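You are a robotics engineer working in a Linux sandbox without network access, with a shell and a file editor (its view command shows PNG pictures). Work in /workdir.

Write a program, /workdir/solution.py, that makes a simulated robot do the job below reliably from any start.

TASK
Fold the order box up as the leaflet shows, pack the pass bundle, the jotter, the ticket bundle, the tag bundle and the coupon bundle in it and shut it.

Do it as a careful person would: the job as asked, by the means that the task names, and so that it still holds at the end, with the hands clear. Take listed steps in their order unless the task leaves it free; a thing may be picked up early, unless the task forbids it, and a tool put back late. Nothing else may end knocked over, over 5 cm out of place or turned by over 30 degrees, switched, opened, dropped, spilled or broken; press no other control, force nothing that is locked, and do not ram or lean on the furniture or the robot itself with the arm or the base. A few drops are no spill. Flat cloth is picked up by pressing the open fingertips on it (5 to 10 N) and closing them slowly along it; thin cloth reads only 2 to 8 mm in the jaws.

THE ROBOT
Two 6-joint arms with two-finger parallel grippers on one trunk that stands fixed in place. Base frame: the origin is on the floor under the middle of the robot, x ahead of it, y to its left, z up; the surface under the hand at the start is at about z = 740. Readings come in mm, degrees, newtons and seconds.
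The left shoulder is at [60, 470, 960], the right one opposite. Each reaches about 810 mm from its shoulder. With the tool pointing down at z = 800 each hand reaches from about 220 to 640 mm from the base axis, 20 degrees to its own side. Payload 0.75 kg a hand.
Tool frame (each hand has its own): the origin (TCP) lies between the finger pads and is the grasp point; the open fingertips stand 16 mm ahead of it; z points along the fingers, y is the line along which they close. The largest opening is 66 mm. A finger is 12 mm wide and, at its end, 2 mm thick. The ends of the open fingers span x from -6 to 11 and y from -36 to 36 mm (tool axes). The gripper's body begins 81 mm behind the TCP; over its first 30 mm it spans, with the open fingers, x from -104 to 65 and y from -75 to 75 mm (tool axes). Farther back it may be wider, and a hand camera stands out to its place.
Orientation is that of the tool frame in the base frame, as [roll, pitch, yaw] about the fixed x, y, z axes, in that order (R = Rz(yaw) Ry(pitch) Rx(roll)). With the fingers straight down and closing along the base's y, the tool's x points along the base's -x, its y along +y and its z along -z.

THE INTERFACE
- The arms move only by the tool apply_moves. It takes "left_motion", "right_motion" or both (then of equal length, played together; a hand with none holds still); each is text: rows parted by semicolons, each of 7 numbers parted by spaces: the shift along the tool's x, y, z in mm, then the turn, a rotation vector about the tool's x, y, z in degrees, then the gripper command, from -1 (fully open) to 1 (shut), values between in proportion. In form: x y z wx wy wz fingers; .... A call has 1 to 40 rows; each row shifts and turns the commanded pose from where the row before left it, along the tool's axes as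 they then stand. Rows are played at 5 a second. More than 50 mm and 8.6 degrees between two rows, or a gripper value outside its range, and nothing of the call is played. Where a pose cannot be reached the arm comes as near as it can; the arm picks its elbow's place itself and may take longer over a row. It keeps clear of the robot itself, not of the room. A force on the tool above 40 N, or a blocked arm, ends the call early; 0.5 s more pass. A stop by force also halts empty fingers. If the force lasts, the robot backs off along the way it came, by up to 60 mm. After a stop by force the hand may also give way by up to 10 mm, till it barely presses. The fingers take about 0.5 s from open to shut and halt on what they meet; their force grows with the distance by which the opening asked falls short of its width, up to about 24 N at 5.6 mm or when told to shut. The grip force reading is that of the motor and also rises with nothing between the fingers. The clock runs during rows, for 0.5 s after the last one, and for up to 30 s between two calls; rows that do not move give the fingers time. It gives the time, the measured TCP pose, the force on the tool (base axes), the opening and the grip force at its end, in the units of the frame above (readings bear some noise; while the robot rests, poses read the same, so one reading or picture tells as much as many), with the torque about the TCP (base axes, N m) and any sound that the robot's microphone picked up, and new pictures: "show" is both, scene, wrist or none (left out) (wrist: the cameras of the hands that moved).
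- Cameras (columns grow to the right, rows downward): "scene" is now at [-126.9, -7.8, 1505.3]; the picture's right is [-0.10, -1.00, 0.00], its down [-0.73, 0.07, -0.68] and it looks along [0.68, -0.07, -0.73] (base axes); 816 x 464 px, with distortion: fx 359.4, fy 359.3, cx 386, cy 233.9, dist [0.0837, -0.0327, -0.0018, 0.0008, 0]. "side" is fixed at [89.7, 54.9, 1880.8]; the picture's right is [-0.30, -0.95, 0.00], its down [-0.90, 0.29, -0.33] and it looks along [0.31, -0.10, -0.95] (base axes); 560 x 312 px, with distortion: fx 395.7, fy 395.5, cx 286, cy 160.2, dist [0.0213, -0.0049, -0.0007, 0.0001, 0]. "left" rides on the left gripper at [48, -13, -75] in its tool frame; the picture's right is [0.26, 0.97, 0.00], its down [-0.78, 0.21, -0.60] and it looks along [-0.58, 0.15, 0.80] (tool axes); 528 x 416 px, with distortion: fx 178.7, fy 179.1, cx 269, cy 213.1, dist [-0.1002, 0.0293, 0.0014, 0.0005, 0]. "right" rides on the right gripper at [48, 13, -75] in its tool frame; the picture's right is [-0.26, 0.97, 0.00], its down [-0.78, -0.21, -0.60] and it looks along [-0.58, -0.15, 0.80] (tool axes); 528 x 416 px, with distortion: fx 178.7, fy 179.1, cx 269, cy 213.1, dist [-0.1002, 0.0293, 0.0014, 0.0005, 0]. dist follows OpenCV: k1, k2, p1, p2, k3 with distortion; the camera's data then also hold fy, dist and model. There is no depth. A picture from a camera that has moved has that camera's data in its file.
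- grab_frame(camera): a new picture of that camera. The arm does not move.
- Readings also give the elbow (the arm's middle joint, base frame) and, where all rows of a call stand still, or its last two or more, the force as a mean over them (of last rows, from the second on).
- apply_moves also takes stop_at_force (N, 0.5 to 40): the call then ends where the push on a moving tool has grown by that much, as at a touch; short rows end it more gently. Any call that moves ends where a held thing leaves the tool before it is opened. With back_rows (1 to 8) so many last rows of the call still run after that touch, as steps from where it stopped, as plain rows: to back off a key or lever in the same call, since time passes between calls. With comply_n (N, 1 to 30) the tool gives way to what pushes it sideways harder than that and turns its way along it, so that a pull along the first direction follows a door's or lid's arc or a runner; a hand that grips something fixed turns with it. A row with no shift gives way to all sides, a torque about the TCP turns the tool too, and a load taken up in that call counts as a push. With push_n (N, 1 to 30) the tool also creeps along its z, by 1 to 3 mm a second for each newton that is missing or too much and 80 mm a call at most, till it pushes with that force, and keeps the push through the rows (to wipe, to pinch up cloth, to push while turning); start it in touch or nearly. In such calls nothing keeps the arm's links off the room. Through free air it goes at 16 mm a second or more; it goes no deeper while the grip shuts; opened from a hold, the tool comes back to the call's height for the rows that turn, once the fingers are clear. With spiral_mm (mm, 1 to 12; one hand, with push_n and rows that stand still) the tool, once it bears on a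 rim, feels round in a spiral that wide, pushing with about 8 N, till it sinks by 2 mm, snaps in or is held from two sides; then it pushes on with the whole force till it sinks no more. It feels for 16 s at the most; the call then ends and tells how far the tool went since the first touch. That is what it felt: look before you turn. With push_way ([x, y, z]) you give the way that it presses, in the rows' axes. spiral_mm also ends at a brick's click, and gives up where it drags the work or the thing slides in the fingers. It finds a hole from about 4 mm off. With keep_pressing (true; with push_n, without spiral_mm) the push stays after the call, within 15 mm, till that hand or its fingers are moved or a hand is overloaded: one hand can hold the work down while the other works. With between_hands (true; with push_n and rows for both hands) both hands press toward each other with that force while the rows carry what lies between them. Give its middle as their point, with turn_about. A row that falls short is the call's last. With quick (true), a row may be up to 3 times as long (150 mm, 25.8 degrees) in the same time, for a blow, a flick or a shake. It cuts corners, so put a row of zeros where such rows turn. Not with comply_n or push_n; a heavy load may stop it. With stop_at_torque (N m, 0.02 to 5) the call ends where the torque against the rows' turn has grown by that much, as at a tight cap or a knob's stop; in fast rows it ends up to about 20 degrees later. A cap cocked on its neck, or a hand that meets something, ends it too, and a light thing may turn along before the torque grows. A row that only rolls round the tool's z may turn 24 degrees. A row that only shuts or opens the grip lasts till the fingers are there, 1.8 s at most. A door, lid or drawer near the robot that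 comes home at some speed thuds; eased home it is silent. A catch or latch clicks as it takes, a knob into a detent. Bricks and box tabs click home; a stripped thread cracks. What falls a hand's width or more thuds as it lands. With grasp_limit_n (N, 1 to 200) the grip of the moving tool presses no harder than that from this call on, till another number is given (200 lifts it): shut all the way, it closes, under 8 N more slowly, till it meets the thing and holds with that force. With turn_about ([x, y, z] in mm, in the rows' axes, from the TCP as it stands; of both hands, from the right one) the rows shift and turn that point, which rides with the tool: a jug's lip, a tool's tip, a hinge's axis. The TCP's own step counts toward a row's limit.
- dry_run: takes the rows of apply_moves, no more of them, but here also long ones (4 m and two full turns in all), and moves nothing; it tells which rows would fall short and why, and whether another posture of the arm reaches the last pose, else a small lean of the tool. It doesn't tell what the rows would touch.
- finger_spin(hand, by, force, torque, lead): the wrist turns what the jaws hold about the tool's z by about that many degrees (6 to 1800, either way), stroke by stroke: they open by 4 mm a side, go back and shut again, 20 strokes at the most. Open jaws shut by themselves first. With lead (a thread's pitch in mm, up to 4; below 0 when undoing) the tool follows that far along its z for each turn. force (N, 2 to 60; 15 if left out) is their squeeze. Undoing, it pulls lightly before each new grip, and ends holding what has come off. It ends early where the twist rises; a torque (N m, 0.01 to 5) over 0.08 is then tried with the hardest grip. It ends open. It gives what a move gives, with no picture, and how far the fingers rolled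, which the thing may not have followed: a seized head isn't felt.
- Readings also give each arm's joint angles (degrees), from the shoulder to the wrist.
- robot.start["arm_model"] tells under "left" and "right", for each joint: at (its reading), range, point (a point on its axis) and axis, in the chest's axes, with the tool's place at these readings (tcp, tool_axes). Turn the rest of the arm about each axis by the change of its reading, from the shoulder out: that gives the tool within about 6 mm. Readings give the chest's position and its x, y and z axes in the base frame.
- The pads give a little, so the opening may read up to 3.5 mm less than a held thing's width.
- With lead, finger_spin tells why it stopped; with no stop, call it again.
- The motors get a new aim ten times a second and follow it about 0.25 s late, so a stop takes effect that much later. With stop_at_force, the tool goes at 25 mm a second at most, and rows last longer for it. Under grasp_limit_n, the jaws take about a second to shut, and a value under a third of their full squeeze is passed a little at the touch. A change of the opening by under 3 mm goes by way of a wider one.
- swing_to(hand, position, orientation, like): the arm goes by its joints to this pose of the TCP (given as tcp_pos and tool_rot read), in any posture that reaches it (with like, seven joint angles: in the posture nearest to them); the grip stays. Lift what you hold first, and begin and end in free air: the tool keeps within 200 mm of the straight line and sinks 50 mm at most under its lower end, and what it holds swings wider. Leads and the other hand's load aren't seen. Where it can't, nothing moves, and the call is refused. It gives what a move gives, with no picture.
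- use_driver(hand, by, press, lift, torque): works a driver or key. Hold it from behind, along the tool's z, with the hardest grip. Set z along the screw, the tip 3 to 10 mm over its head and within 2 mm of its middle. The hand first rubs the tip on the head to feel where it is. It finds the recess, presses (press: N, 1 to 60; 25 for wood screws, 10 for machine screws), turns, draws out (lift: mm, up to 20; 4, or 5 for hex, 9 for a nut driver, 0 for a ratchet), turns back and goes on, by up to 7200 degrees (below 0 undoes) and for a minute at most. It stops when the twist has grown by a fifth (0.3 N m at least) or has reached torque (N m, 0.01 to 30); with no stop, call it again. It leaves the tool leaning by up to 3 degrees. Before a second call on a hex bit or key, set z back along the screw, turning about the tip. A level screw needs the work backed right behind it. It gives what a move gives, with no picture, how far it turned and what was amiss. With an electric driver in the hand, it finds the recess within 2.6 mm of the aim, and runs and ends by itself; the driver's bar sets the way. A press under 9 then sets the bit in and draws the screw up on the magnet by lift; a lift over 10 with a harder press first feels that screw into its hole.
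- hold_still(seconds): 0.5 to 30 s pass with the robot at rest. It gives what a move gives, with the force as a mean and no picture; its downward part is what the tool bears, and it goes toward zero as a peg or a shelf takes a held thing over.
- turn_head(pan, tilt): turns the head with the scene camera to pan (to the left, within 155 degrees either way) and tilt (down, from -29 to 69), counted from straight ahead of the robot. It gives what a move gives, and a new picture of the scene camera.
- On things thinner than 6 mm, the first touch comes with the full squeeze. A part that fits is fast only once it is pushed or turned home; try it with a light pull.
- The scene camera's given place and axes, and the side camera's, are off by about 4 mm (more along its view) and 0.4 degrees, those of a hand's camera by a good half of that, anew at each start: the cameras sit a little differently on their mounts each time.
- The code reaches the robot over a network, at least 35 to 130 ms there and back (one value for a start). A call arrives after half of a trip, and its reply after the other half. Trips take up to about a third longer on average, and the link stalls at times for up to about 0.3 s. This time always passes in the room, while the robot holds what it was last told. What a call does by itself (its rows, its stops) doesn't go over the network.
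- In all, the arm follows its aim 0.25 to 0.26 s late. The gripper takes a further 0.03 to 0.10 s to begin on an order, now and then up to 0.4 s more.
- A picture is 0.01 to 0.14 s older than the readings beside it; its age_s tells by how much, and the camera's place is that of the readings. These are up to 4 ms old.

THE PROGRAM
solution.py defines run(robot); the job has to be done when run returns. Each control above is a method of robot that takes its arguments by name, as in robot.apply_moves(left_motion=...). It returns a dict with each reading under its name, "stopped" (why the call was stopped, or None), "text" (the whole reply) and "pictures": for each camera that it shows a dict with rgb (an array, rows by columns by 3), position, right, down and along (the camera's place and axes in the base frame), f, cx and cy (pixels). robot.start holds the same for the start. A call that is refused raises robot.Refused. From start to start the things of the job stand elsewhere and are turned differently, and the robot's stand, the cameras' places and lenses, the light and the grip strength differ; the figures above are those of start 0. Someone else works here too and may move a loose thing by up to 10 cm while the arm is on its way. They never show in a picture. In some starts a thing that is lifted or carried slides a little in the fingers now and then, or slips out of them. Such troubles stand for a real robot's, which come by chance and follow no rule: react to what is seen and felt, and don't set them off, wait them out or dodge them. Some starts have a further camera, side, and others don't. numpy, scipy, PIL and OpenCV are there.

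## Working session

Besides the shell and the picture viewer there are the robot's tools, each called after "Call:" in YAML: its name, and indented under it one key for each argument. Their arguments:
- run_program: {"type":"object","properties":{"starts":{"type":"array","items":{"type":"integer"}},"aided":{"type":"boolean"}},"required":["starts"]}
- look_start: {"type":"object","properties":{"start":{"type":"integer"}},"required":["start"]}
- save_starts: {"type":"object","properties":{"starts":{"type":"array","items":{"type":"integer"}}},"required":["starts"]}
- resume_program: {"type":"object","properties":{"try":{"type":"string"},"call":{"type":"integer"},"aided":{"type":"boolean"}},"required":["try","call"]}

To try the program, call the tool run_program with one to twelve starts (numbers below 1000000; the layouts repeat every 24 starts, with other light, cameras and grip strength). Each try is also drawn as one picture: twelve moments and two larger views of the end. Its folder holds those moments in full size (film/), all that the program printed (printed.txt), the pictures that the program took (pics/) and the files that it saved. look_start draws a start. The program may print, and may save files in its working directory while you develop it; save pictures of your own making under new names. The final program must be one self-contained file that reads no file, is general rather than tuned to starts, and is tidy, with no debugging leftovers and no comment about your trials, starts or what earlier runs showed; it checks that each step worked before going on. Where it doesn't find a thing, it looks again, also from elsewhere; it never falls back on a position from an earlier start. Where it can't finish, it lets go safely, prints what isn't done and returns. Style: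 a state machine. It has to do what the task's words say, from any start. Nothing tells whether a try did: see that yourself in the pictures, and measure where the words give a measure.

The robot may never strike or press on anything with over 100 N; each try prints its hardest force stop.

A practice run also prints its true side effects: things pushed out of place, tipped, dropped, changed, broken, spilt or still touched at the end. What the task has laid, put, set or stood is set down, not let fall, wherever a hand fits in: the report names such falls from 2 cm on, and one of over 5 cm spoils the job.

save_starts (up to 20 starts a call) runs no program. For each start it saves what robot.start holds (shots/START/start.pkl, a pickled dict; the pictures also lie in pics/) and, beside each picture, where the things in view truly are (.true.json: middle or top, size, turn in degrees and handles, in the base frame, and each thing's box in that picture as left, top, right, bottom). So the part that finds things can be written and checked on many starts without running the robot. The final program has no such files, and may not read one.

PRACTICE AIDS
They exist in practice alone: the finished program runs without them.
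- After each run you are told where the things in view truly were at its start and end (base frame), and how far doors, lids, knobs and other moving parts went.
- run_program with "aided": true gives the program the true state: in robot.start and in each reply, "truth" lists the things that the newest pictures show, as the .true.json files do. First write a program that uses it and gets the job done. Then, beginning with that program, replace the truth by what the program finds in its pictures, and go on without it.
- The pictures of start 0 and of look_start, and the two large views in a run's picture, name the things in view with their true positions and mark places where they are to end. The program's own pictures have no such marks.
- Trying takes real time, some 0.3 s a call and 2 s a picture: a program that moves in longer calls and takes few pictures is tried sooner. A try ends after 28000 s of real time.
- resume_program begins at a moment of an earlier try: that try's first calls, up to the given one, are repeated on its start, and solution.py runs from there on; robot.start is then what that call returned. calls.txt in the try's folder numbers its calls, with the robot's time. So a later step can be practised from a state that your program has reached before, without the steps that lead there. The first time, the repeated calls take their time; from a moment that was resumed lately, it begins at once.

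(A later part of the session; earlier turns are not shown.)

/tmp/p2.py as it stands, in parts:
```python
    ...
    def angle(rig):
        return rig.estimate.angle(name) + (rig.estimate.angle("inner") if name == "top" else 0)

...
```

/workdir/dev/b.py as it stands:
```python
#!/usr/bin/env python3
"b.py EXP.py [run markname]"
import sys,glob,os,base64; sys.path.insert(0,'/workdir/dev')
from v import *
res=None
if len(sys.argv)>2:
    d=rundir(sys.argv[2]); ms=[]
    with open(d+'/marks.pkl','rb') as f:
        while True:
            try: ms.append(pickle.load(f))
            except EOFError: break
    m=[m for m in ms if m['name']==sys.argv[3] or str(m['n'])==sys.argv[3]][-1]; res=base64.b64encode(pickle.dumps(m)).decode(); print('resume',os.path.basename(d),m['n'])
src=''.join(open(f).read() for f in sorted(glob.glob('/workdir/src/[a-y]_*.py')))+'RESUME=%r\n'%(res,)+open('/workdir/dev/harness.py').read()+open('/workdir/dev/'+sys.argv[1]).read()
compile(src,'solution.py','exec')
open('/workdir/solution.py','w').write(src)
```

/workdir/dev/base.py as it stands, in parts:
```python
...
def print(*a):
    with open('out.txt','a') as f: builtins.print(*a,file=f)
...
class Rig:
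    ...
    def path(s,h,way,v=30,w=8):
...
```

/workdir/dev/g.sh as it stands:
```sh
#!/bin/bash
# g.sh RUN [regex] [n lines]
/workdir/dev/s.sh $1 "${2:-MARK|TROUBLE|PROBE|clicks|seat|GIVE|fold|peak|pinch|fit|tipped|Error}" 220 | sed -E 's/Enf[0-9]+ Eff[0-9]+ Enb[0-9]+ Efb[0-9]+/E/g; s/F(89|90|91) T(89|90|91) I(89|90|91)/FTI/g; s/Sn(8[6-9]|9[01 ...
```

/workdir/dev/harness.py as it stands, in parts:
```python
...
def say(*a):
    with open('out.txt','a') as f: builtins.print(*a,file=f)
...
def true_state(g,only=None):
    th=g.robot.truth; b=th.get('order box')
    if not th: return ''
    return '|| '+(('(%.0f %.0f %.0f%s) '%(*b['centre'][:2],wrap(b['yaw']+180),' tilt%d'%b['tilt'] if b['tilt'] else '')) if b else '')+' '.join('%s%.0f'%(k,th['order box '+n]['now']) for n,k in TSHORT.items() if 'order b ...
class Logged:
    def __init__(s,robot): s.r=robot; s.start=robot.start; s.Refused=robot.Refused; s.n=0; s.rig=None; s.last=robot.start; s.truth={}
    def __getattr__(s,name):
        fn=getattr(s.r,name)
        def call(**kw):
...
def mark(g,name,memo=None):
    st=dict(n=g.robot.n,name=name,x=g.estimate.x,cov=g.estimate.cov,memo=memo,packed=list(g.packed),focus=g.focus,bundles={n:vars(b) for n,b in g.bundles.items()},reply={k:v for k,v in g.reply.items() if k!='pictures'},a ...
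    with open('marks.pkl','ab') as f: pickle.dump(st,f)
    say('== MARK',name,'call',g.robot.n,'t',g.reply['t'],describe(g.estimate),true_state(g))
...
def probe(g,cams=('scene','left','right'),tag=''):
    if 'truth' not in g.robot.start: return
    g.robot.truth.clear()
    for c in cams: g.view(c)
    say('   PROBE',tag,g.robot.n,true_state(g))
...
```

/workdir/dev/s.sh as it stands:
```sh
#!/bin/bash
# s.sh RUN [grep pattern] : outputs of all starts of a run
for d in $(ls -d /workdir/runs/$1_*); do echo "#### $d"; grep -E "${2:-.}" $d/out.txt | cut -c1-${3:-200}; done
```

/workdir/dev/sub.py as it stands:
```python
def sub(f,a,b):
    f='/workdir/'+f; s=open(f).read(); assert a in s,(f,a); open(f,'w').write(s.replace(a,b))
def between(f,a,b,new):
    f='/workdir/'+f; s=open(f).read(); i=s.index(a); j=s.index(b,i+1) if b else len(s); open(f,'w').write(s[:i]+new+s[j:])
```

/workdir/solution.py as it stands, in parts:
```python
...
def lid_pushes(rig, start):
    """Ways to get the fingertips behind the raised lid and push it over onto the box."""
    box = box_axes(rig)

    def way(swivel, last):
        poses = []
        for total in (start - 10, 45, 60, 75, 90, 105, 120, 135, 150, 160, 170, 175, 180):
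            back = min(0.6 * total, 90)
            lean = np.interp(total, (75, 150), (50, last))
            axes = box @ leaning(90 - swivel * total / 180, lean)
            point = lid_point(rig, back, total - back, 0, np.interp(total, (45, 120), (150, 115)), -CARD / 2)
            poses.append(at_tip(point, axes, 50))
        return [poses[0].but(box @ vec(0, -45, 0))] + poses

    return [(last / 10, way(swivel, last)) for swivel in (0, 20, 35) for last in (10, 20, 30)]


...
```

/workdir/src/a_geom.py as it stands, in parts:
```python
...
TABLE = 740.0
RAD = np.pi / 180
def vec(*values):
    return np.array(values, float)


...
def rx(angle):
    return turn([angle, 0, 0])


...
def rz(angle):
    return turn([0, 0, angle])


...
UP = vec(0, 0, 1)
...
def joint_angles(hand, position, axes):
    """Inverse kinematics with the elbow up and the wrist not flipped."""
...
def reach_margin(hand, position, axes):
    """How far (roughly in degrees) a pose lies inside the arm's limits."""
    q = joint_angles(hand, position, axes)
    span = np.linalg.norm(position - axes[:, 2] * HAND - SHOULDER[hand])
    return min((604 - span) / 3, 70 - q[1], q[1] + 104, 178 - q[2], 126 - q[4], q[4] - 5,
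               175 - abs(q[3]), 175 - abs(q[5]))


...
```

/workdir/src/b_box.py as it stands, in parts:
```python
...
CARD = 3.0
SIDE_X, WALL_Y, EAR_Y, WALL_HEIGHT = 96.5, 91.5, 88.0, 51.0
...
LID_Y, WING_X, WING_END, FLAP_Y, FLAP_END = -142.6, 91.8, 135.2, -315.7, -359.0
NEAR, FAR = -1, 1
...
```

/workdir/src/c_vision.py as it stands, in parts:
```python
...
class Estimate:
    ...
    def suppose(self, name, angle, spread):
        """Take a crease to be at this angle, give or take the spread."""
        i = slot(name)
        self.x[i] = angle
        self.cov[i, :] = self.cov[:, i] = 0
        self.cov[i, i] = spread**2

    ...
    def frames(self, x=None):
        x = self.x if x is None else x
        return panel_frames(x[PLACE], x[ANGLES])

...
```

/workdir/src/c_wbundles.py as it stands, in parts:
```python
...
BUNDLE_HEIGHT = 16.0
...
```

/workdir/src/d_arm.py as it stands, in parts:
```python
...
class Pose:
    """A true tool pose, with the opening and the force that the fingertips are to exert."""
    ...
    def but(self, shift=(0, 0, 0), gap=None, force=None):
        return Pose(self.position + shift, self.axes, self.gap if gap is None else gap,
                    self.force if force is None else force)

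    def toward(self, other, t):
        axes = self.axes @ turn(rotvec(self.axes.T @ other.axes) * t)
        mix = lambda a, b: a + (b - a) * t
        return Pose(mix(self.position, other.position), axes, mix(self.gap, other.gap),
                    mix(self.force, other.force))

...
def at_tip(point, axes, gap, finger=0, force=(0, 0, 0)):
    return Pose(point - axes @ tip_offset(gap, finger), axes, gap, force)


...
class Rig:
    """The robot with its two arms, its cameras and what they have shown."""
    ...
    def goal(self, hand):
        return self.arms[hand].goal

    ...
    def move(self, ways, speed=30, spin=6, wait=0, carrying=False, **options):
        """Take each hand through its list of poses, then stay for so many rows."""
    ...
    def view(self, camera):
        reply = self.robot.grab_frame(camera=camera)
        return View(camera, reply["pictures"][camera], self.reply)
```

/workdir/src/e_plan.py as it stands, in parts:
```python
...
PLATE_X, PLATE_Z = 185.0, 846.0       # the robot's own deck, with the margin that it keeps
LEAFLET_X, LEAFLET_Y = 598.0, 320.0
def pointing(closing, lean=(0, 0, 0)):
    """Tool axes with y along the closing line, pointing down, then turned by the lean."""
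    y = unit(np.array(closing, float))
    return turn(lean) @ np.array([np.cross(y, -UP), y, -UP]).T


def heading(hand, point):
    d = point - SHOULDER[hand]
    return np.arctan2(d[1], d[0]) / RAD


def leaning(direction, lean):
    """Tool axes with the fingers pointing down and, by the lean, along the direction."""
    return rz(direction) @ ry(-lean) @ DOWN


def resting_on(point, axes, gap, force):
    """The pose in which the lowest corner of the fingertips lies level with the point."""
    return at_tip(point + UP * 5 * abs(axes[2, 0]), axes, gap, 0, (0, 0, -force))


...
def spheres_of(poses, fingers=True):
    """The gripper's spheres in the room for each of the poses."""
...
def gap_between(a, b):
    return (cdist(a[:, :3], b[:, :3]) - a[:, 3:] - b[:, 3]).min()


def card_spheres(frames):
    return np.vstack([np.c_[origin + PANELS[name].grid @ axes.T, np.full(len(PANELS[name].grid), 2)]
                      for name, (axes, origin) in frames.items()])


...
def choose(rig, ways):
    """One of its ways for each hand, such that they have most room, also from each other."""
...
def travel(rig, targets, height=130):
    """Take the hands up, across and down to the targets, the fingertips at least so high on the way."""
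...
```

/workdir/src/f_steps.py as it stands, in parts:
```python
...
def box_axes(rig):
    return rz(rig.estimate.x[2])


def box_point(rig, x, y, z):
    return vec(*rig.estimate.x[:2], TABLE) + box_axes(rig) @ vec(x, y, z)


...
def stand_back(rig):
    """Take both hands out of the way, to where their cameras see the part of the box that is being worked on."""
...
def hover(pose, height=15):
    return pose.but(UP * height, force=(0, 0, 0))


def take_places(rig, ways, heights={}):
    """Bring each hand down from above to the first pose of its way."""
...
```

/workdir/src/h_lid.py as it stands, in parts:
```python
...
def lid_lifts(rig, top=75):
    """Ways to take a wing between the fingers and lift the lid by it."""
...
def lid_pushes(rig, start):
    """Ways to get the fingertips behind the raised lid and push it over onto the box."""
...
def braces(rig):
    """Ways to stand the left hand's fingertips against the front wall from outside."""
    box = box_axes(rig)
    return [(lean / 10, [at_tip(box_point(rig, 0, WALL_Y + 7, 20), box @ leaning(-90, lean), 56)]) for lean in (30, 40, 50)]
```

```bash
cd /workdir; cat > dev/e22.py <<'EOF'
def stack_holds(g):
    ways=[]
    point=box_point(g,39,22,CARD+2*BUNDLE_HEIGHT)
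    for lean in (30,38,45):
        for sw in (0,-20,-40):
            ways.append((abs(lean-38)/5+abs(sw)/30,[resting_on(point,leaning(heading('left',point)+sw,lean),20,10)]))
    return ways
def experiment(g,st):
    global VERBOSE
    E=g.estimate
    target=vec(680,0,900)
    travel(g,{'left':Pose((480,60,960),leaning(-30,60),66)}); g.view('left'); say('leaflet',g.robot.n)
    stand_back(g)
    ways=choose(g,{'right':lid_lifts(g),'left':stack_holds(g)}); P=ways['right']
    travel(g,{'right':P[0].but(-P[0].axes[:,2]*40),'left':hover(ways['left'][0],30)})
    take_places(g,{'left':ways['left']})
    g.move({'right':P[:1]},speed=10); g.move({'right':P[1:2]},wait=2)
    g.move({'right':P[2:10]},speed=10,wait=20); probe(g,tag='up')
    g.move({'right':P[6:9][::-1]+P[10:11]},speed=10); g.move({'right':P[-1:]},wait=1)
    g.move({'right':[P[-1].but(-P[-1].axes[:,2]*50)]}); probe(g,tag='lifted')
    E.suppose('back',10,1); E.suppose('lid',9,1); mark(g,'lifted')
    VERBOSE=True
    P=choose(g,{'right':lid_pushes(g,20)})['right']; B=choose(g,{'left':braces(g)})['left'][0].but(UP*20)
    travel(g,{'right':P[0]},170)
    g.move({'right':P[1:2]},speed=10)
    g.move({'right':P[2:5]},speed=10); probe(g,tag='75')
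    g.move({'right':P[5:7]},speed=10); probe(g,tag='105')
    g.move({'right':[P[6].toward(P[7],0.5)]},speed=10); probe(g,tag='112')
    H=g.goal('left'); g.move({'left':[hover(H,0),hover(H,35),hover(B,35).but((0,15,0)),B.but((0,15,0)),B]},speed=15); probe(g,tag='braced'); mark(g,'braced',[vars(p) for p in P])
    for k,t in ((7,120),(8,135),(9,150),(10,160),(11,170),(12,175),(13,180)):
        g.move({'right':P[k:k+1]},speed=6); probe(g,tag=t)
    g.move({'right':[P[-1].but(force=(0,0,-10))]},wait=25); probe(g,tag='pressed'); mark(g,'pressed')
    g.move({'right':[hover(P[-1],0),hover(P[-1],60)]},speed=5,wait=10); probe(g,tag='free')
    mark(g,'shut')
EOF
python3 dev/b.py e22.py 50 471
```

```text
resume 050_start3 471
```

Call:
resume_program:
  try: "050_start3"
  call: 471
  aided: true

```text
start 3: the program ran to its end; ended at 912 s after 74 calls; force stops 0; side effects: order box front is still touched; order box lid is still touched; picture: runs/051_start3/film.png
truly, at the start (base frame, mm): order box middle [467.0, 58.0, 741.0], turned 172.0 degrees; pass bundle middle [311.0, 389.0, 748.0], turned 57.0 degrees; order box inside top [467.0, 56.0, 743.0], turned 172.0 degrees; jotter middle [520.0, 360.0, 748.0], turned 168.0 degrees; ticket bundle middle [379.0, -480.0, 748.0], turned -46.0 degrees; tag bundle middle [557.0, -350.0, 748.0], turned -171.0 degrees; coupon bundle middle [546.0, -469.0, 748.0], turned -33.0 degrees; order box right side middle [346.0, 74.0, 741.0], turned to 0.0 degrees (shut 90.0, open 0.0); order box right front ear middle [362.0, 191.0, 741.0], turned to -0.0 degrees (shut 90.0, open 0.0); order box right back ear middle [330.0, -41.0, 741.0], turned to 0.0 degrees (shut 90.0, open 0.0); order box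 right lid wing middle [325.0, -158.0, 741.0], turned to 0.0 degrees (shut 90.0, open 0.0); order box lid middle [436.0, -170.0, 741.0], turned to 0.0 degrees (shut 90.0, open 0.0); order box front wall middle [483.0, 174.0, 741.0], turned to -0.0 degrees (shut 90.0, open 0.0); order box lid flap middle [421.0, -276.0, 741.0], turned to 0.0 degrees (shut 90.0, open 0.0); order box back wall middle [451.0, -59.0, 741.0], turned to -0.0 degrees (shut 90.0, open 0.0); order box wall top middle [487.0, 202.0, 741.0], turned to -0.0 degrees (shut 90.0, open 0.0)
truly, at the end (base frame, mm): order box middle [441.0, 48.0, 741.0], turned -179.0 degrees; pass bundle middle [485.0, 70.0, 751.0], turned 90.0 degrees; order box inside top [441.0, 47.0, 743.0], turned -179.0 degrees; jotter middle [485.0, 76.0, 767.0], turned 91.0 degrees; ticket bundle middle [397.0, 72.0, 751.0], turned 95.0 degrees; tag bundle middle [400.0, 76.0, 767.0], turned -83.0 degrees; coupon bundle middle [440.0, -2.0, 751.0], turned -15.0 degrees; order box wall top middle [439.0, 136.0, 793.0], turned to 83.9 degrees (shut 90.0, open 0.0); order box front wall middle [439.0, 140.0, 767.0], turned to 90.5 degrees (shut 90.0, open 0.0); order box inner wall middle [439.0, 133.0, 768.0], turned to 95.3 degrees (shut 90.0, open 0.0); order box lid flap middle [440.0, 103.0, 839.0], turned to 88.2 degrees (shut 90.0, open 0.0); order box lid middle [441.0, 15.0, 823.0], turned to 90.3 degrees (shut 90.0, open 0.0); order box right lid wing middle [353.0, 24.0, 806.0], turned to 99.8 degrees (shut 90.0, open 0.0); order box right side middle [344.0, 46.0, 767.0], turned to 88.9 degrees (shut 90.0, open 0.0); order box left lid wing middle [529.0, 28.0, 806.0], turned to 100.8 degrees (shut 90.0, open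 0.0); order box right back ear middle [350.0, -14.0, 767.0], turned to 171.0 degrees (shut 90.0, open 0.0)
truly, parts that move: order box right side turns from 90 (shut) to 0 (open) degrees: 0 at the start, 0 to 90.6 on the way, 88.9 at the end; order box right front ear turns from 90 (shut) to 0 (open) degrees: -0 at the start, -0 to 90 on the way, 89.6 at the end; order box right back ear turns from 90 (shut) to 0 (open) degrees: 0 at the start, 0 to 172 on the way, 171 at the end; order box right lid wing turns from 90 (shut) to 0 (open) degrees: 0 at the start, 0 to 164.3 on the way, 99.8 at the end; order box lid turns from 90 (shut) to 0 (open) degrees: 0 at the start, -0.2 to 96.4 on the way, 90.3 at the end; order box front wall turns from 90 (shut) to 0 (open) degrees: -0 at the start, -0 to 90.5 on the way, 90.5 at the end; order box lid flap turns from 90 (shut) to 0 (open) degrees: 0 at the start, 0 to 161.6 on the way, 88.2 at the end; order box back wall turns from 90 (shut) to 0 (open) degrees: -0 at the start, -0.1 to 11.4 on the way, 11.4 at the end
```

```bash
cd /workdir; dev/g.sh 051 "." 60
```

```text
#### /workdir/runs/051_start3
leaflet 473
  choose [19.3 16.7 85.1]
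  confirm 0.99 [0.1 0.8 0. ]
   PROBE up 485 || (421 46 2) F90 T84 I95 L40 P88 Sf89 Wn90 Enb84 Efb84
   PROBE lifted 491 || (421 46 2) F90 T84 I95 L16 P88 SS Wn89 Efb84
== MARK lifted call 491 t 862.0 (417 45 2.2) F90 T72 I94 B10 L9 P90 SS Wn97 Wf98 E || (421 46 2) F90 T84 I95 L16 P88 SS Wn89 Efb84
  choose {'right': 17}
  choose {'left': 17}
492 t870 r tip [  -1.1 -336.8   30.4] err [-1.1 -1.5 -1. ] 0.3 F [-2.9 -0.8  2.3] gap 50.2 0.1  
493 t871 r tip [  -1.7 -290.1   29.7] err [-1.6  0.2 -1.7] 0.2 F [-2.8 -0.4  2.6] gap 50.2 0.0  
494 t876 r tip [  -0.1 -167.5  165.8] err [-0.2 -3.2 -2.9] 0.5 F [-0.4 -1.6 -1.6] gap 49.9 0.0  
   PROBE 75 497 || (421 46 2) F90 T84 I95 L56 P88 Sf89 Wn89 Wf95 Efb84
498 t879 r tip [  0.1 -86.7 164.4] err [ 0.1 -2.2 -1. ] 0.5 F [-5.  -4.3  0.1] gap 49.9 0.1  
   PROBE 105 501 || (421 46 2) F90 T84 I95 L75 P88 Sf89 Wn89 Wf95 Efb85
502 t881 r tip [  5.8 -75.4 163.3] err [ 5.5 -7.7  5.5] 0.9 F [ -9.5 -13.9   9.8] gap 50.5 0.7  
   PROBE 112 505 || (426 51 2) F90 T84 I95 L75 P88 Sf89 Wn89 Wf95 Efb100
506 t885 l tip [  8.4 104.5  49.7] err [8.2 6.2 9.7] 1.5 F [-11.   16.1  23.6] gap 57.1 3.7  
   PROBE braced 509 || (433 52 1) F90 T84 I95 L75 P88 SS Wn89 Wf95
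== MARK braced call 509 t 885.0 (417 45 2.2) F90 T72 I94 B10 L9 P90 SS Wn97 Wf98 E || (433 52 1) F90 T84 I95 L75 P88 SS Wn89 Wf95
510 t887 r tip [ 22.9 -73.1 158.7] err [ 22.4 -22.    8.2] 1.9 F [ -9.7 -19.7  11.7] gap 49.9 0.1  
   PROBE 120 513 || (443 54 4) F90 T84 I95 L74 P88 SS Wn89 Wf95
514 t890 r tip [  3.9 -22.6 133.8] err [ 3.8 -3.4 -0.5] 0.5 F [-3.7 -7.4  0.9] gap 49.9 0.0  
   PROBE 135 517 || (441 49 1) F90 T84 I95 L81 P88 Sn89 Wn104 Wf106 Enb162
518 t892 r tip [  2.6   4.3 111.1] err [ 2.5 -3.1 -0.3] 0.2 F [-5.2 -8.2  0.3] gap 49.9 0.1  
   PROBE 150 521 || (441 49 1) F90 T84 I95 L86 P88 Sn89 Wn102 Wf104 Enb169
522 t894 r tip [ 2.3 13.8 93.7] err [ 2.1 -2.3  0.3] 0.7 F [-3.8 -6.6  2.4] gap 49.9 0.1  
   PROBE 160 525 || (441 49 1) F90 T84 I95 L92 P88 Sn89 Wn101 Wf103 Enb172
526 t896 r tip [ 4.6 22.3 81. ] err [4.4 0.6 6.9] 1.2 F [-4.5 -6.7  5.1] gap 49.9 0.1  
   PROBE 170 529 || (441 49 1) F90 T84 I95 L96 P88 Sn89 Wn104 Wf104 Enb172
530 t897 r tip [ 6.2 25.8 79.8] err [ 5.9  2.3 15.5] 2.1 F [-4.7 -9.  10.3] gap 49.9 0.0  
   PROBE 175 533 || (441 49 1) F90 T84 I95 L96 P88 Sn89 Wn105 Wf105 Enb172
534 t899 r tip [ 9.1 29.1 78.3] err [ 8.5  4.9 24. ] 3.2 F [-2.1 -6.1 16.2] gap 50.2 0.4  
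   PROBE 180 537 || (441 49 1) F90 T84 I95 L96 P88 SS Wn106 Wf106
538 t905 r tip [ 9.1 29.6 77.9] err [ 8.6  5.3 23.6] 3.4 F [ 1.3 -0.5 21.4] gap 49.9 0.1  
   PROBE pressed 541 || (441 49 1) F90 T84 I95 L96 P88 SS Wn106 Wf107
== MARK pressed call 541 t 905.4 (417 45 2.2) F90 T72 I94 B10 L9 P90 SS Wn97 Wf98 E || (441 49 1) F90 T84 I95 L96 P88 SS Wn106 Wf107
542 t911 r tip [ -0.7  23.1 113.1] err [-0.8 -0.5 -1. ] 0.4 F [ 2.8  2.  -2.4] gap 49.9 0.1  
   PROBE free 545 || (441 48 1) F90 T84 I95 L90 P88 Sn89 Wn100 Wf101 Enb171
== MARK shut call 545 t 911.3 (417 45 2.2) F90 T72 I94 B10 L9 P90 SS Wn97 Wf98 E || (441 48 1) F90 T84 I95 L90 P88 Sn89 Wn100 Wf101 Enb171
```

```bash
cd /workdir; python3 - <<'EOF'
from PIL import Image
im=Image.open('runs/051_start3/c473_left.png').rotate(180); print(im.size)
im.resize((1320,1040),Image.LANCZOS).save('pics/a.png')
EOF
python3 dev/m.py 51 483s 495s 499s 503s 515s 543s crop=250,100,560,345
```

```text
(528, 416)
```

View /workdir/pics/a.png

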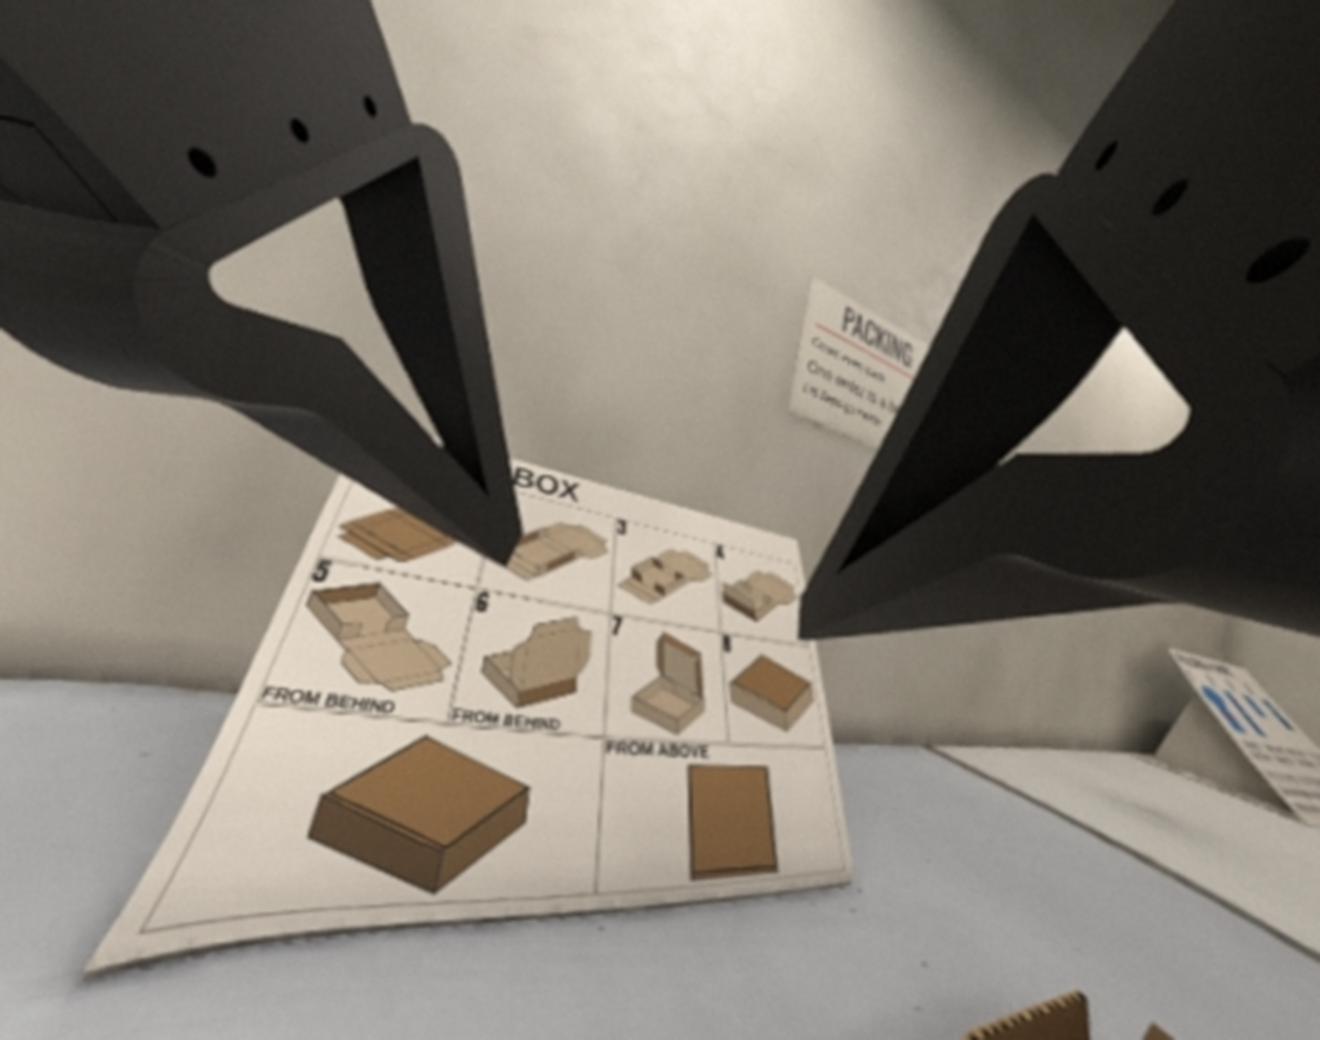

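View /workdir/pics/m.png

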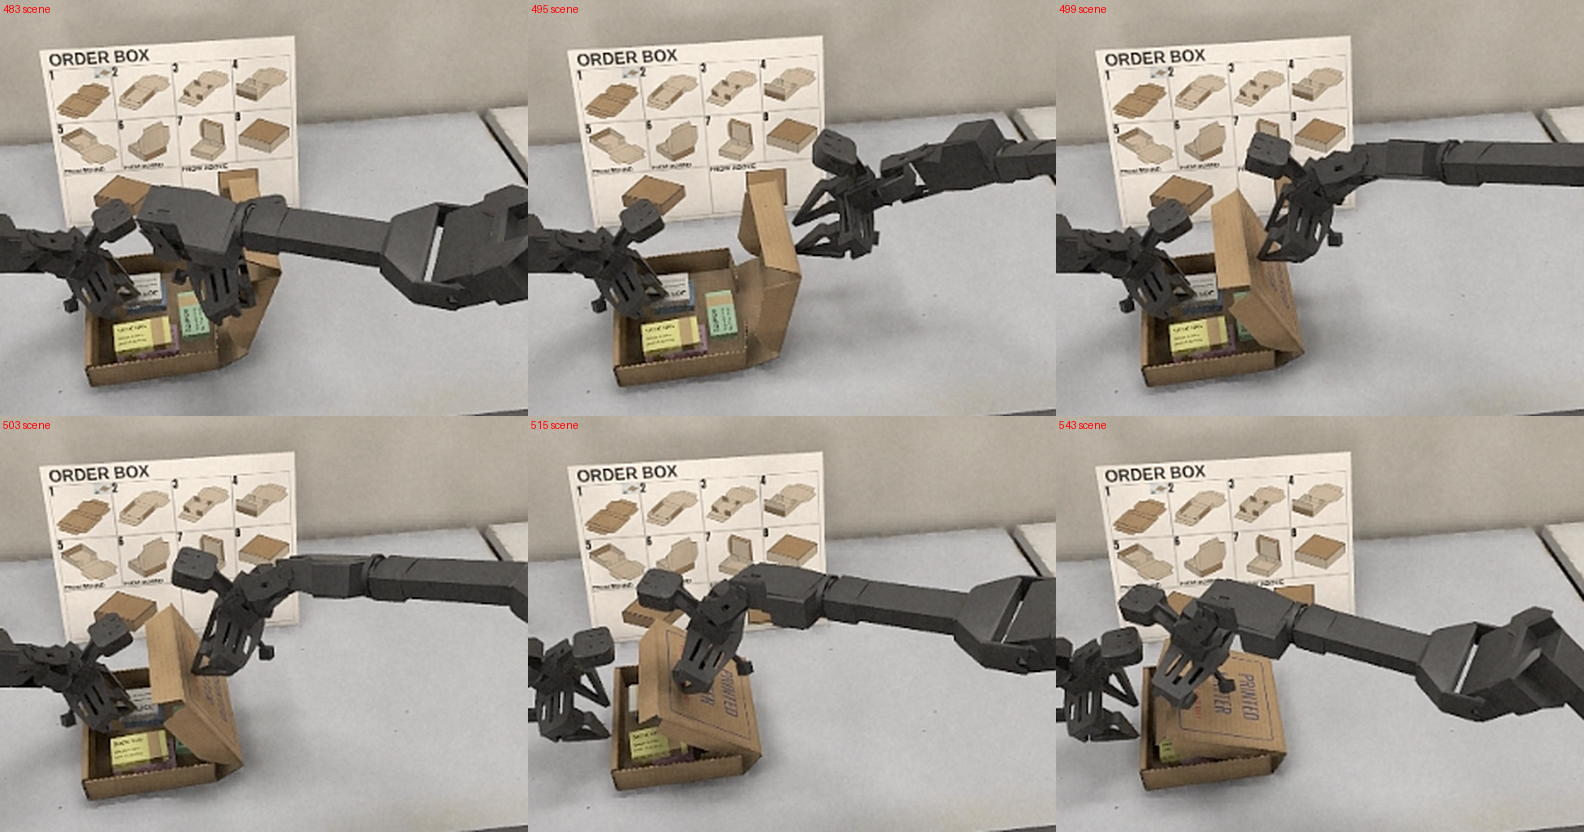

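```bash
cd /workdir; python3 - <<'EOF'
import sys; sys.path.insert(0,'dev')
from sub import *
sub('dev/harness.py',"""    if not th: return ''
""","""    if not th: return ''
    if b and 'order box lid' in th and 'order box back wall' not in th:
        l=th['order box lid']; c=(np.array(l['centre'])-b['centre'])@rz(b['yaw']+180); Bs=np.arange(-5,100,0.5)
        miss=np.hypot(-91.5-51.1*np.cos(Bs*RAD)-86.5*np.cos((Bs+l['now'])*RAD)-c[1],0.5+51.1*np.sin(Bs*RAD)+86.5*np.sin((Bs+l['now'])*RAD)-c[2])
        th=dict(th); th['order box back wall']={'now':Bs[miss.argmin()]}
""")
EOF
cat > src/h_lid.py <<'EOF'


# --------------------------------------------------------- shutting the lid

LID_LENGTH = LID_Y - FLAP_Y


def lid_point(rig, back, lid, x, along, depth):
    """A point of the lid at these crease angles: so far from its hinge and so far off its inner face."""
    hinge = vec(x, -WALL_Y, CARD / 2) + rx(-back) @ vec(0, LID_Y + WALL_Y, 0)
    return box_point(rig, *(hinge + rx(-back - lid) @ vec(0, -along, depth)))


def back_lifts(rig, top=91):
    """Ways to take a wing between the fingers and swing the lid and the back wall upright by it."""
    box, start = box_axes(rig), rig.estimate.angle("back")

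    def way(side, flip, first, last):
        def pose(angle, gap, pull=0):
            axes = box @ rx(-np.interp(angle, (0, top), (first, last))) @ pointing((flip, 0, 0))
            point = lid_point(rig, angle, 0, side * (WING_X - 1.5), 110, 28)
            return Pose(point - axes @ vec(3, 0, 8), axes, gap, box @ rx(-angle) @ vec(0, -pull, 0))
        return [pose(start, 40), pose(start, 0), *[pose(angle, 0, 2) for angle in np.linspace(start, top, 10)],
                pose(75, 0), pose(62, 0), pose(52, 0), pose(52, 30)]

    return [((top - last + first) / 3, way(side, flip, first, last)) for side in (NEAR, FAR) for flip in (1, -1)
            for first in (-25, -35) for last in (30, 40, 50)]


def lid_pushes(rig, steps):
    """Ways to follow the lid's outer face with the fingertips through the steps (back, lid, along, force)."""
    box = box_axes(rig)

    def way(swivel, last):
        poses = []
        for back, lid, along, push, drag in steps:
            axes = box @ leaning(90 - swivel * lid / 90, np.interp(lid, (15, 75), (55, last)))
            force = box @ rx(-back - lid) @ vec(0, -drag, push)
            poses.append(at_tip(lid_point(rig, back, lid, 0, along, -CARD / 2 - 4), axes, 50, 0, force))
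        return poses

    return [(abs(last - 30) / 10 + swivel / 20, way(swivel, last)) for swivel in (0, 15, 30) for last in (20, 30, 40)]


def stack_holds(rig):
    point = box_point(rig, 39, 22, CARD + 2 * BUNDLE_HEIGHT)
    return [(abs(lean - 38) / 5 + abs(swivel) / 30, [resting_on(point, leaning(heading("left", point) + swivel, lean), 20, 10)])
            for lean in (30, 38, 45) for swivel in (0, -20, -40)]
EOF
cat > dev/e22.py <<'EOF'
def experiment(g,st):
    global VERBOSE
    E=g.estimate
    ways=choose(g,{'right':back_lifts(g),'left':stack_holds(g)}); P=ways['right']
    travel(g,{'right':P[0].but(-P[0].axes[:,2]*40),'left':hover(ways['left'][0],30)})
    take_places(g,{'left':ways['left']})
    VERBOSE=True
    g.move({'right':P[:1]},speed=10); g.move({'right':P[1:2]},wait=2)
    g.move({'right':P[2:5]},speed=10); probe(g,tag='20')
    g.move({'right':P[5:12]},speed=10,wait=25); probe(g,tag='up')
    g.move({'right':P[12:15]},speed=10); g.move({'right':P[-1:]},wait=1)
    g.move({'right':[P[-1].but(-P[-1].axes[:,2]*50)]}); probe(g,tag='lifted')
    E.suppose('back',50,1); E.suppose('lid',0,1); mark(g,'lifted')
    steps=[(35,0,160,0,0),(50,0,160,0,0),(70,0,140,1,0),(88,0,90,1,0),(90,0,85,3,0),(90,15,85,3,1),(90,30,80,2,1),
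       (90,45,80,2,1.5),(90,58,80,2,1.5),(90,70,80,2,1.5),(90,81,80,3,1.5),(90,90,80,5,2)]
    P=choose(g,{'right':lid_pushes(g,steps)})['right']; box=box_axes(g)
    travel(g,{'right':P[0].but(box@vec(0,-20,0))},230)
    g.move({'right':P[:4]},speed=10); probe(g,tag='88')
    g.move({'right':P[4:6]},speed=6); probe(g,tag='15')
    g.move({'right':P[6:7]},speed=6); probe(g,tag='30')
    ax=box@leaning(-90,50); B=at_tip(box_point(g,0,WALL_Y+6,40),ax,56)
    H=g.goal('left'); g.move({'left':[hover(H,0),hover(H,35),hover(B,35).but((0,15,0)),B.but((0,15,0)),B]},speed=15); probe(g,tag='braced'); mark(g,'braced',[vars(p) for p in P])
    for k in (7,8,9):
        g.move({'right':P[k:k+1]},speed=5); probe(g,tag=steps[k][1])
    mark(g,'70',[vars(p) for p in P])
    T=lambda y,z,f=0: at_tip(box_point(g,0,y,z),ax,56,0,box@vec(0,-f,0))
    g.move({'left':[T(110,45),T(115,85),T(77,85,2)]},speed=8); probe(g,tag='tucked')
    g.move({'left':[T(82,68,2)],'right':P[10:11]},speed=3); probe(g,tag='81')
    g.move({'left':[T(110,75)]},speed=8); probe(g,tag='81 free')
    g.move({'right':P[11:]},speed=3,wait=5); probe(g,tag='90')
    g.move({'right':[P[-1].but(force=(0,2,-12))]},wait=25); probe(g,tag='pressed'); mark(g,'pressed')
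    g.move({'right':[hover(P[-1],0),hover(P[-1],60)]},speed=5,wait=10); probe(g,tag='free')
    mark(g,'shut')
EOF
python3 dev/b.py e22.py 50 471
```

```text
resume 050_start3 471
```

Call:
resume_program:
  try: "050_start3"
  call: 471
  aided: true

```text
start 3: the program ran to its end; ended at 827 s after 0 calls; force stops 0; side effects: none; picture: runs/052_start3/film.png
truly, at the start (base frame, mm): order box middle [467.0, 58.0, 741.0], turned 172.0 degrees; pass bundle middle [311.0, 389.0, 748.0], turned 57.0 degrees; order box inside top [467.0, 56.0, 743.0], turned 172.0 degrees; jotter middle [520.0, 360.0, 748.0], turned 168.0 degrees; ticket bundle middle [379.0, -480.0, 748.0], turned -46.0 degrees; tag bundle middle [557.0, -350.0, 748.0], turned -171.0 degrees; coupon bundle middle [546.0, -469.0, 748.0], turned -33.0 degrees; order box right side middle [346.0, 74.0, 741.0], turned to 0.0 degrees (shut 90.0, open 0.0); order box right front ear middle [362.0, 191.0, 741.0], turned to -0.0 degrees (shut 90.0, open 0.0); order box right back ear middle [330.0, -41.0, 741.0], turned to 0.0 degrees (shut 90.0, open 0.0); order box right lid wing middle [325.0, -158.0, 741.0], turned to 0.0 degrees (shut 90.0, open 0.0); order box lid middle [436.0, -170.0, 741.0], turned to 0.0 degrees (shut 90.0, open 0.0); order box front wall middle [483.0, 174.0, 741.0], turned to -0.0 degrees (shut 90.0, open 0.0); order box lid flap middle [421.0, -276.0, 741.0], turned to 0.0 degrees (shut 90.0, open 0.0); order box back wall middle [451.0, -59.0, 741.0], turned to -0.0 degrees (shut 90.0, open 0.0); order box wall top middle [487.0, 202.0, 741.0], turned to -0.0 degrees (shut 90.0, open 0.0)
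truly, at the end (base frame, mm): order box middle [422.0, 45.0, 741.0], turned -178.0 degrees; pass bundle middle [465.0, 67.0, 751.0], turned 91.0 degrees; order box inside top [422.0, 43.0, 743.0], turned -178.0 degrees; jotter middle [466.0, 74.0, 767.0], turned 92.0 degrees; ticket bundle middle [377.0, 52.0, 751.0], turned 92.0 degrees; tag bundle middle [380.0, 58.0, 767.0], turned -85.0 degrees; coupon bundle middle [421.0, -18.0, 751.0], turned 3.0 degrees; order box wall top middle [418.0, 133.0, 792.0], turned to 92.3 degrees (shut 90.0, open 0.0); order box right lid wing middle [340.0, -191.0, 761.0], turned to 92.1 degrees (shut 90.0, open 0.0); order box inner wall middle [418.0, 129.0, 767.0], turned to 86.9 degrees (shut 90.0, open 0.0); order box right side middle [325.0, 41.0, 767.0], turned to 89.5 degrees (shut 90.0, open 0.0); order box front wall middle [418.0, 137.0, 767.0], turned to 89.5 degrees (shut 90.0, open 0.0); order box lid flap middle [434.0, -271.0, 763.0], turned to 88.6 degrees (shut 90.0, open 0.0); order box lid middle [431.0, -184.0, 741.0], turned to -0.0 degrees (shut 90.0, open 0.0); order box right back ear middle [357.0, -52.0, 767.0], turned to 77.8 degrees (shut 90.0, open 0.0); order box left side middle [518.0, 49.0, 767.0], turned to 89.6 degrees (shut 90.0, open 0.0)
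truly, parts that move: order box right side turns from 90 (shut) to 0 (open) degrees: 0 at the start, 0 to 89.5 on the way, 89.5 at the end; order box right front ear turns from 90 (shut) to 0 (open) degrees: -0 at the start, -0 to -0 on the way, -0 at the end; order box right back ear turns from 90 (shut) to 0 (open) degrees: 0 at the start, 0 to 77.8 on the way, 77.8 at the end; order box right lid wing turns from 90 (shut) to 0 (open) degrees: 0 at the start, 0 to 92.1 on the way, 92.1 at the end; order box lid turns from 90 (shut) to 0 (open) degrees: 0 at the start, 0 to 0 on the way, -0 at the end; order box front wall turns from 90 (shut) to 0 (open) degrees: -0 at the start, -0 to 89.5 on the way, 89.5 at the end; order box lid flap turns from 90 (shut) to 0 (open) degrees: 0 at the start, 0 to 88.6 on the way, 88.6 at the end; order box back wall turns from 90 (shut) to 0 (open) degrees: -0 at the start, -0 to -0 on the way, -0 at the end
```

```bash
cd /workdir; dev/g.sh 052 "." 70
```

```text
#### /workdir/runs/052_start3
Traceback (most recent call last):
  File "solution.py", line 1799, in run
    try: experiment(g,st)
         ~~~~~~~~~~^^^^^^
  File "solution.py", line 1818, in experiment
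    ways=choose(g,{'right':back_lifts(g),'left':stack_holds(g)}); P=ways['right']
  File "solution.py", line 833, in choose
    raise Trouble("the %s hand has no room" % hand)
<run_path>.Trouble: the right hand has no room
```

```bash
cd /workdir; cat > dev/off.py <<'EOF'
"offline helper: exec this, then g=load(run,mark)"
import sys,glob,pickle,os; sys.path.insert(0,'/workdir/dev')
exec(''.join(open(f).read() for f in sorted(glob.glob('/workdir/src/[a-y]_*.py'))))
np.set_printoptions(precision=1,suppress=True,linewidth=200)
say=print
def probe(*a,**k): pass
def mark(*a,**k): pass
class Dummy: start={}; n=0
def rdir(run): 
    run=str(run); return sorted(glob.glob('/workdir/runs/%03d_*%s'%(int(run.split(':')[0]),(run.split(':')+[''])[1])))[0]
def unpickle(f):
    out=[]
    with open(f,'rb') as f:
        while True:
            try: out.append(pickle.load(f))
            except EOFError: return out
def load(run,name):
    st=[m for m in unpickle(rdir(run)+'/marks.pkl') if m['name']==name or m['n']==name][-1]
    g=Rig(Dummy()); g.estimate.x=st['x']; g.estimate.cov=st['cov']; g.reply=st['reply']; g.packed=st['packed']; return g
def parts(g,hand,poses):
    body=spheres_of(poses,fingers=False); x,y,z,r=body.T
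    deck=np.hypot(np.maximum(x-PLATE_X,0),np.maximum(z-PLATE_Z,0))-r
    leaf=np.maximum((LEAFLET_X+0.55*(z-TABLE)-x)*0.87,abs(y)-LEAFLET_Y)-r
    m=[reach_margin(hand,p.position,p.axes) for p in poses]; k=int(np.argmin(m))
    return 'deck %.0f leaf %.0f table %.0f card %.0f reach %.1f @%d %s'%(deck.min(),leaf.min(),(z-TABLE-r).min(),gap_between(body,card_spheres(g.estimate.frames())),m[k],k,joint_angles(hand,poses[k].position,poses[k].axes).round())
EOF
cat > dev/t15.py <<'EOF'
exec(open('/workdir/dev/off.py').read())
g=load(50,471)
for (c,p),k in zip(back_lifts(g),product((NEAR,FAR),(1,-1),(-25,-35),(30,40,50))): print(k,parts(g,'right',p))
EOF
python3 dev/t15.py
```

```text
(-1, 1, -25, 30) deck 70 leaf 207 table 75 card 30 reach -6.9 @11 [ 64.  66.  14. -17. 126. 145.]
(-1, 1, -25, 40) deck 70 leaf 207 table 75 card 30 reach -14.4 @11 [ 66.  68.  14. -23. 132. 143.]
(-1, 1, -25, 50) deck 70 leaf 207 table 75 card 30 reach -20.9 @11 [ 67.  71.  14. -30. 138. 140.]
(-1, 1, -35, 30) deck 70 leaf 202 table 51 card 23 reach -6.9 @11 [ 64.  66.  14. -17. 126. 145.]
(-1, 1, -35, 40) deck 70 leaf 202 table 51 card 23 reach -14.4 @11 [ 66.  68.  14. -23. 132. 143.]
(-1, 1, -35, 50) deck 70 leaf 202 table 51 card 23 reach -20.9 @11 [ 67.  71.  14. -30. 138. 140.]
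(-1, -1, -25, 30) deck 70 leaf 209 table 76 card 30 reach -8.2 @11 [ 65.  66.  14. -17. 126. -34.]
(-1, -1, -25, 40) deck 70 leaf 209 table 76 card 30 reach -15.5 @11 [ 66.  68.  14. -23. 132. -36.]
(-1, -1, -25, 50) deck 70 leaf 209 table 76 card 30 reach -21.9 @11 [ 67.  71.  14. -29. 138. -40.]
(-1, -1, -35, 30) deck 70 leaf 204 table 63 card 23 reach -8.2 @11 [ 65.  66.  14. -17. 126. -34.]
(-1, -1, -35, 40) deck 70 leaf 204 table 63 card 23 reach -15.5 @11 [ 66.  68.  14. -23. 132. -36.]
(-1, -1, -35, 50) deck 70 leaf 204 table 63 card 23 reach -21.9 @11 [ 67.  71.  14. -29. 138. -40.]
(1, 1, -25, 30) deck 250 leaf 50 table 75 card 30 reach -40.4 @11 [ 51.  67.  14. -22. 120. 132.]
(1, 1, -25, 40) deck 250 leaf 50 table 75 card 30 reach -46.9 @11 [ 53.  69.  14. -30. 126. 129.]
(1, 1, -25, 50) deck 250 leaf 50 table 75 card 30 reach -52.6 @11 [ 54.  71.  14. -38. 131. 126.]
(1, 1, -35, 30) deck 250 leaf 45 table 51 card 23 reach -40.4 @11 [ 51.  67.  14. -22. 120. 132.]
(1, 1, -35, 40) deck 250 leaf 45 table 51 card 23 reach -46.9 @11 [ 53.  69.  14. -30. 126. 129.]
(1, 1, -35, 50) deck 250 leaf 45 table 51 card 23 reach -52.6 @11 [ 54.  71.  14. -38. 131. 126.]
(1, -1, -25, 30) deck 250 leaf 52 table 76 card 30 reach -41.6 @11 [ 52.  68.  14. -22. 120. -48.]
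(1, -1, -25, 40) deck 250 leaf 52 table 76 card 30 reach -47.9 @11 [ 53.  70.  14. -30. 125. -50.]
(1, -1, -25, 50) deck 250 leaf 52 table 76 card 30 reach -53.5 @11 [ 54.  72.  14. -38. 130. -53.]
(1, -1, -35, 30) deck 250 leaf 47 table 63 card 23 reach -41.6 @11 [ 52.  68.  14. -22. 120. -48.]
(1, -1, -35, 40) deck 250 leaf 47 table 63 card 23 reach -47.9 @11 [ 53.  70.  14. -30. 125. -50.]
(1, -1, -35, 50) deck 250 leaf 47 table 63 card 23 reach -53.5 @11 [ 54.  72.  14. -38. 130. -53.]
```

```bash
cd /workdir; python3 - <<'EOF'
import sys; sys.path.insert(0,'dev')
from sub import *
sub('src/h_lid.py','top=91','top=62')
sub('src/h_lid.py','pose(75, 0), pose(62, 0), pose(52, 0), pose(52, 30)','pose(50, 0), pose(40, 0), pose(31, 0), pose(31, 30)')
sub('src/h_lid.py','for last in (30, 40, 50)','for last in (10, 20, 30)')
sub('dev/e22.py',"E.suppose('back',50,1)","E.suppose('back',31,1)")
sub('dev/e22.py',"steps=[(35,0,160,0,0),(50,0,160,0,0)","steps=[(18,0,165,0,0),(45,0,160,0,0)")
sub('dev/e22.py',"box@vec(0,-20,0))},230)","box@vec(0,-45,0))},190)")
sub('dev/t15.py','(30,40,50)','(10,20,30)')
EOF
cat >> dev/t15.py <<'EOF'
steps=[(18,0,165,0,0),(45,0,160,0,0),(70,0,140,1,0),(88,0,90,1,0),(90,0,85,3,0),(90,15,85,3,1),(90,30,80,2,1),
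       (90,45,80,2,1.5),(90,58,80,2,1.5),(90,70,80,2,1.5),(90,81,80,3,1.5),(90,90,80,5,2)]
for (c,p),k in zip(lid_pushes(g,steps),product((0,15,30),(20,30,40))): print(k,parts(g,'right',p))
EOF
python3 dev/t15.py | grep -v '^(1, '
```

```text
(-1, 1, -25, 10) deck 70 leaf 207 table 75 card 30 reach 23.2 @0 [ 31.  23. 126.  51.  28.  73.]
(-1, 1, -25, 20) deck 70 leaf 207 table 75 card 30 reach 23.2 @0 [ 31.  23. 126.  51.  28.  73.]
(-1, 1, -25, 30) deck 70 leaf 207 table 75 card 30 reach 16.6 @11 [ 60.  43.  59. -16. 104. 148.]
(-1, 1, -35, 10) deck 70 leaf 202 table 51 card 23 reach 26.4 @3 [ 29.  20. 127.  59.  31.  66.]
(-1, 1, -35, 20) deck 70 leaf 202 table 51 card 23 reach 24.5 @11 [ 58.  36.  69. -11.  92. 147.]
(-1, 1, -35, 30) deck 70 leaf 202 table 51 card 23 reach 16.6 @11 [ 60.  43.  59. -16. 104. 148.]
(-1, -1, -25, 10) deck 70 leaf 209 table 76 card 30 reach 23.3 @0 [  32.   23.  125.   51.   28. -105.]
(-1, -1, -25, 20) deck 70 leaf 209 table 76 card 30 reach 23.1 @11 [ 59.  37.  67. -11.  93. -32.]
(-1, -1, -25, 30) deck 70 leaf 209 table 76 card 30 reach 15.4 @11 [ 61.  44.  57. -16. 104. -32.]
(-1, -1, -35, 10) deck 70 leaf 204 table 63 card 23 reach 26.5 @3 [  30.   20.  127.   58.   31. -112.]
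(-1, -1, -35, 20) deck 70 leaf 204 table 63 card 23 reach 23.1 @11 [ 59.  37.  67. -11.  93. -32.]
(-1, -1, -35, 30) deck 70 leaf 204 table 63 card 23 reach 15.4 @11 [ 61.  44.  57. -16. 104. -32.]
(0, 20) deck 159 leaf 130 table 66 card 60 reach 13.3 @11 [ 50.  53.  54.  16.  58. -48.]
(0, 30) deck 157 leaf 130 table 66 card 60 reach 21.2 @11 [ 48.  49.  66.  29.  47. -61.]
(0, 40) deck 155 leaf 130 table 66 card 57 reach 23.2 @11 [ 45.  47.  75.  48.  39. -80.]
(15, 20) deck 151 leaf 130 table 66 card 60 reach 16.5 @10 [ 51.  50.  59.  11.  54. -32.]
(15, 30) deck 145 leaf 130 table 66 card 59 reach 24.3 @11 [ 50.  46.  72.  22.  37. -42.]
(15, 40) deck 139 leaf 130 table 66 card 44 reach 20.5 @11 [ 49.  43.  82.  46.  26. -65.]
(30, 20) deck 149 leaf 130 table 66 card 60 reach 18.4 @10 [ 53.  48.  61.   5.  51. -15.]
(30, 30) deck 138 leaf 130 table 66 card 54 reach 22.9 @7 [ 46.  34.  89.  49.  28. -69.]
(30, 40) deck 129 leaf 130 table 66 card 37 reach 9.7 @11 [ 52.  41.  86.  25.  15. -32.]
```

```bash
cd /workdir; python3 dev/b.py e22.py 50 471; cat > dev/q.sh <<'EOF'
#!/bin/bash
# q.sh RUN [regex] [n]: very compact
/workdir/dev/g.sh $1 "${2:-.}" ${3:-80} | sed -E 's/F(8[89]|9[01]) T(8[0-9]|9[0-9]) I(8[0-9]|9[0-9])/FTI/g; s/ +/ /g; s/\[ /[/g; s/ \]/]/g; s/ gap [0-9.]+ [0-9.]+ *$//'
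EOF
chmod +x dev/q.sh
```

```text
resume 050_start3 471
```

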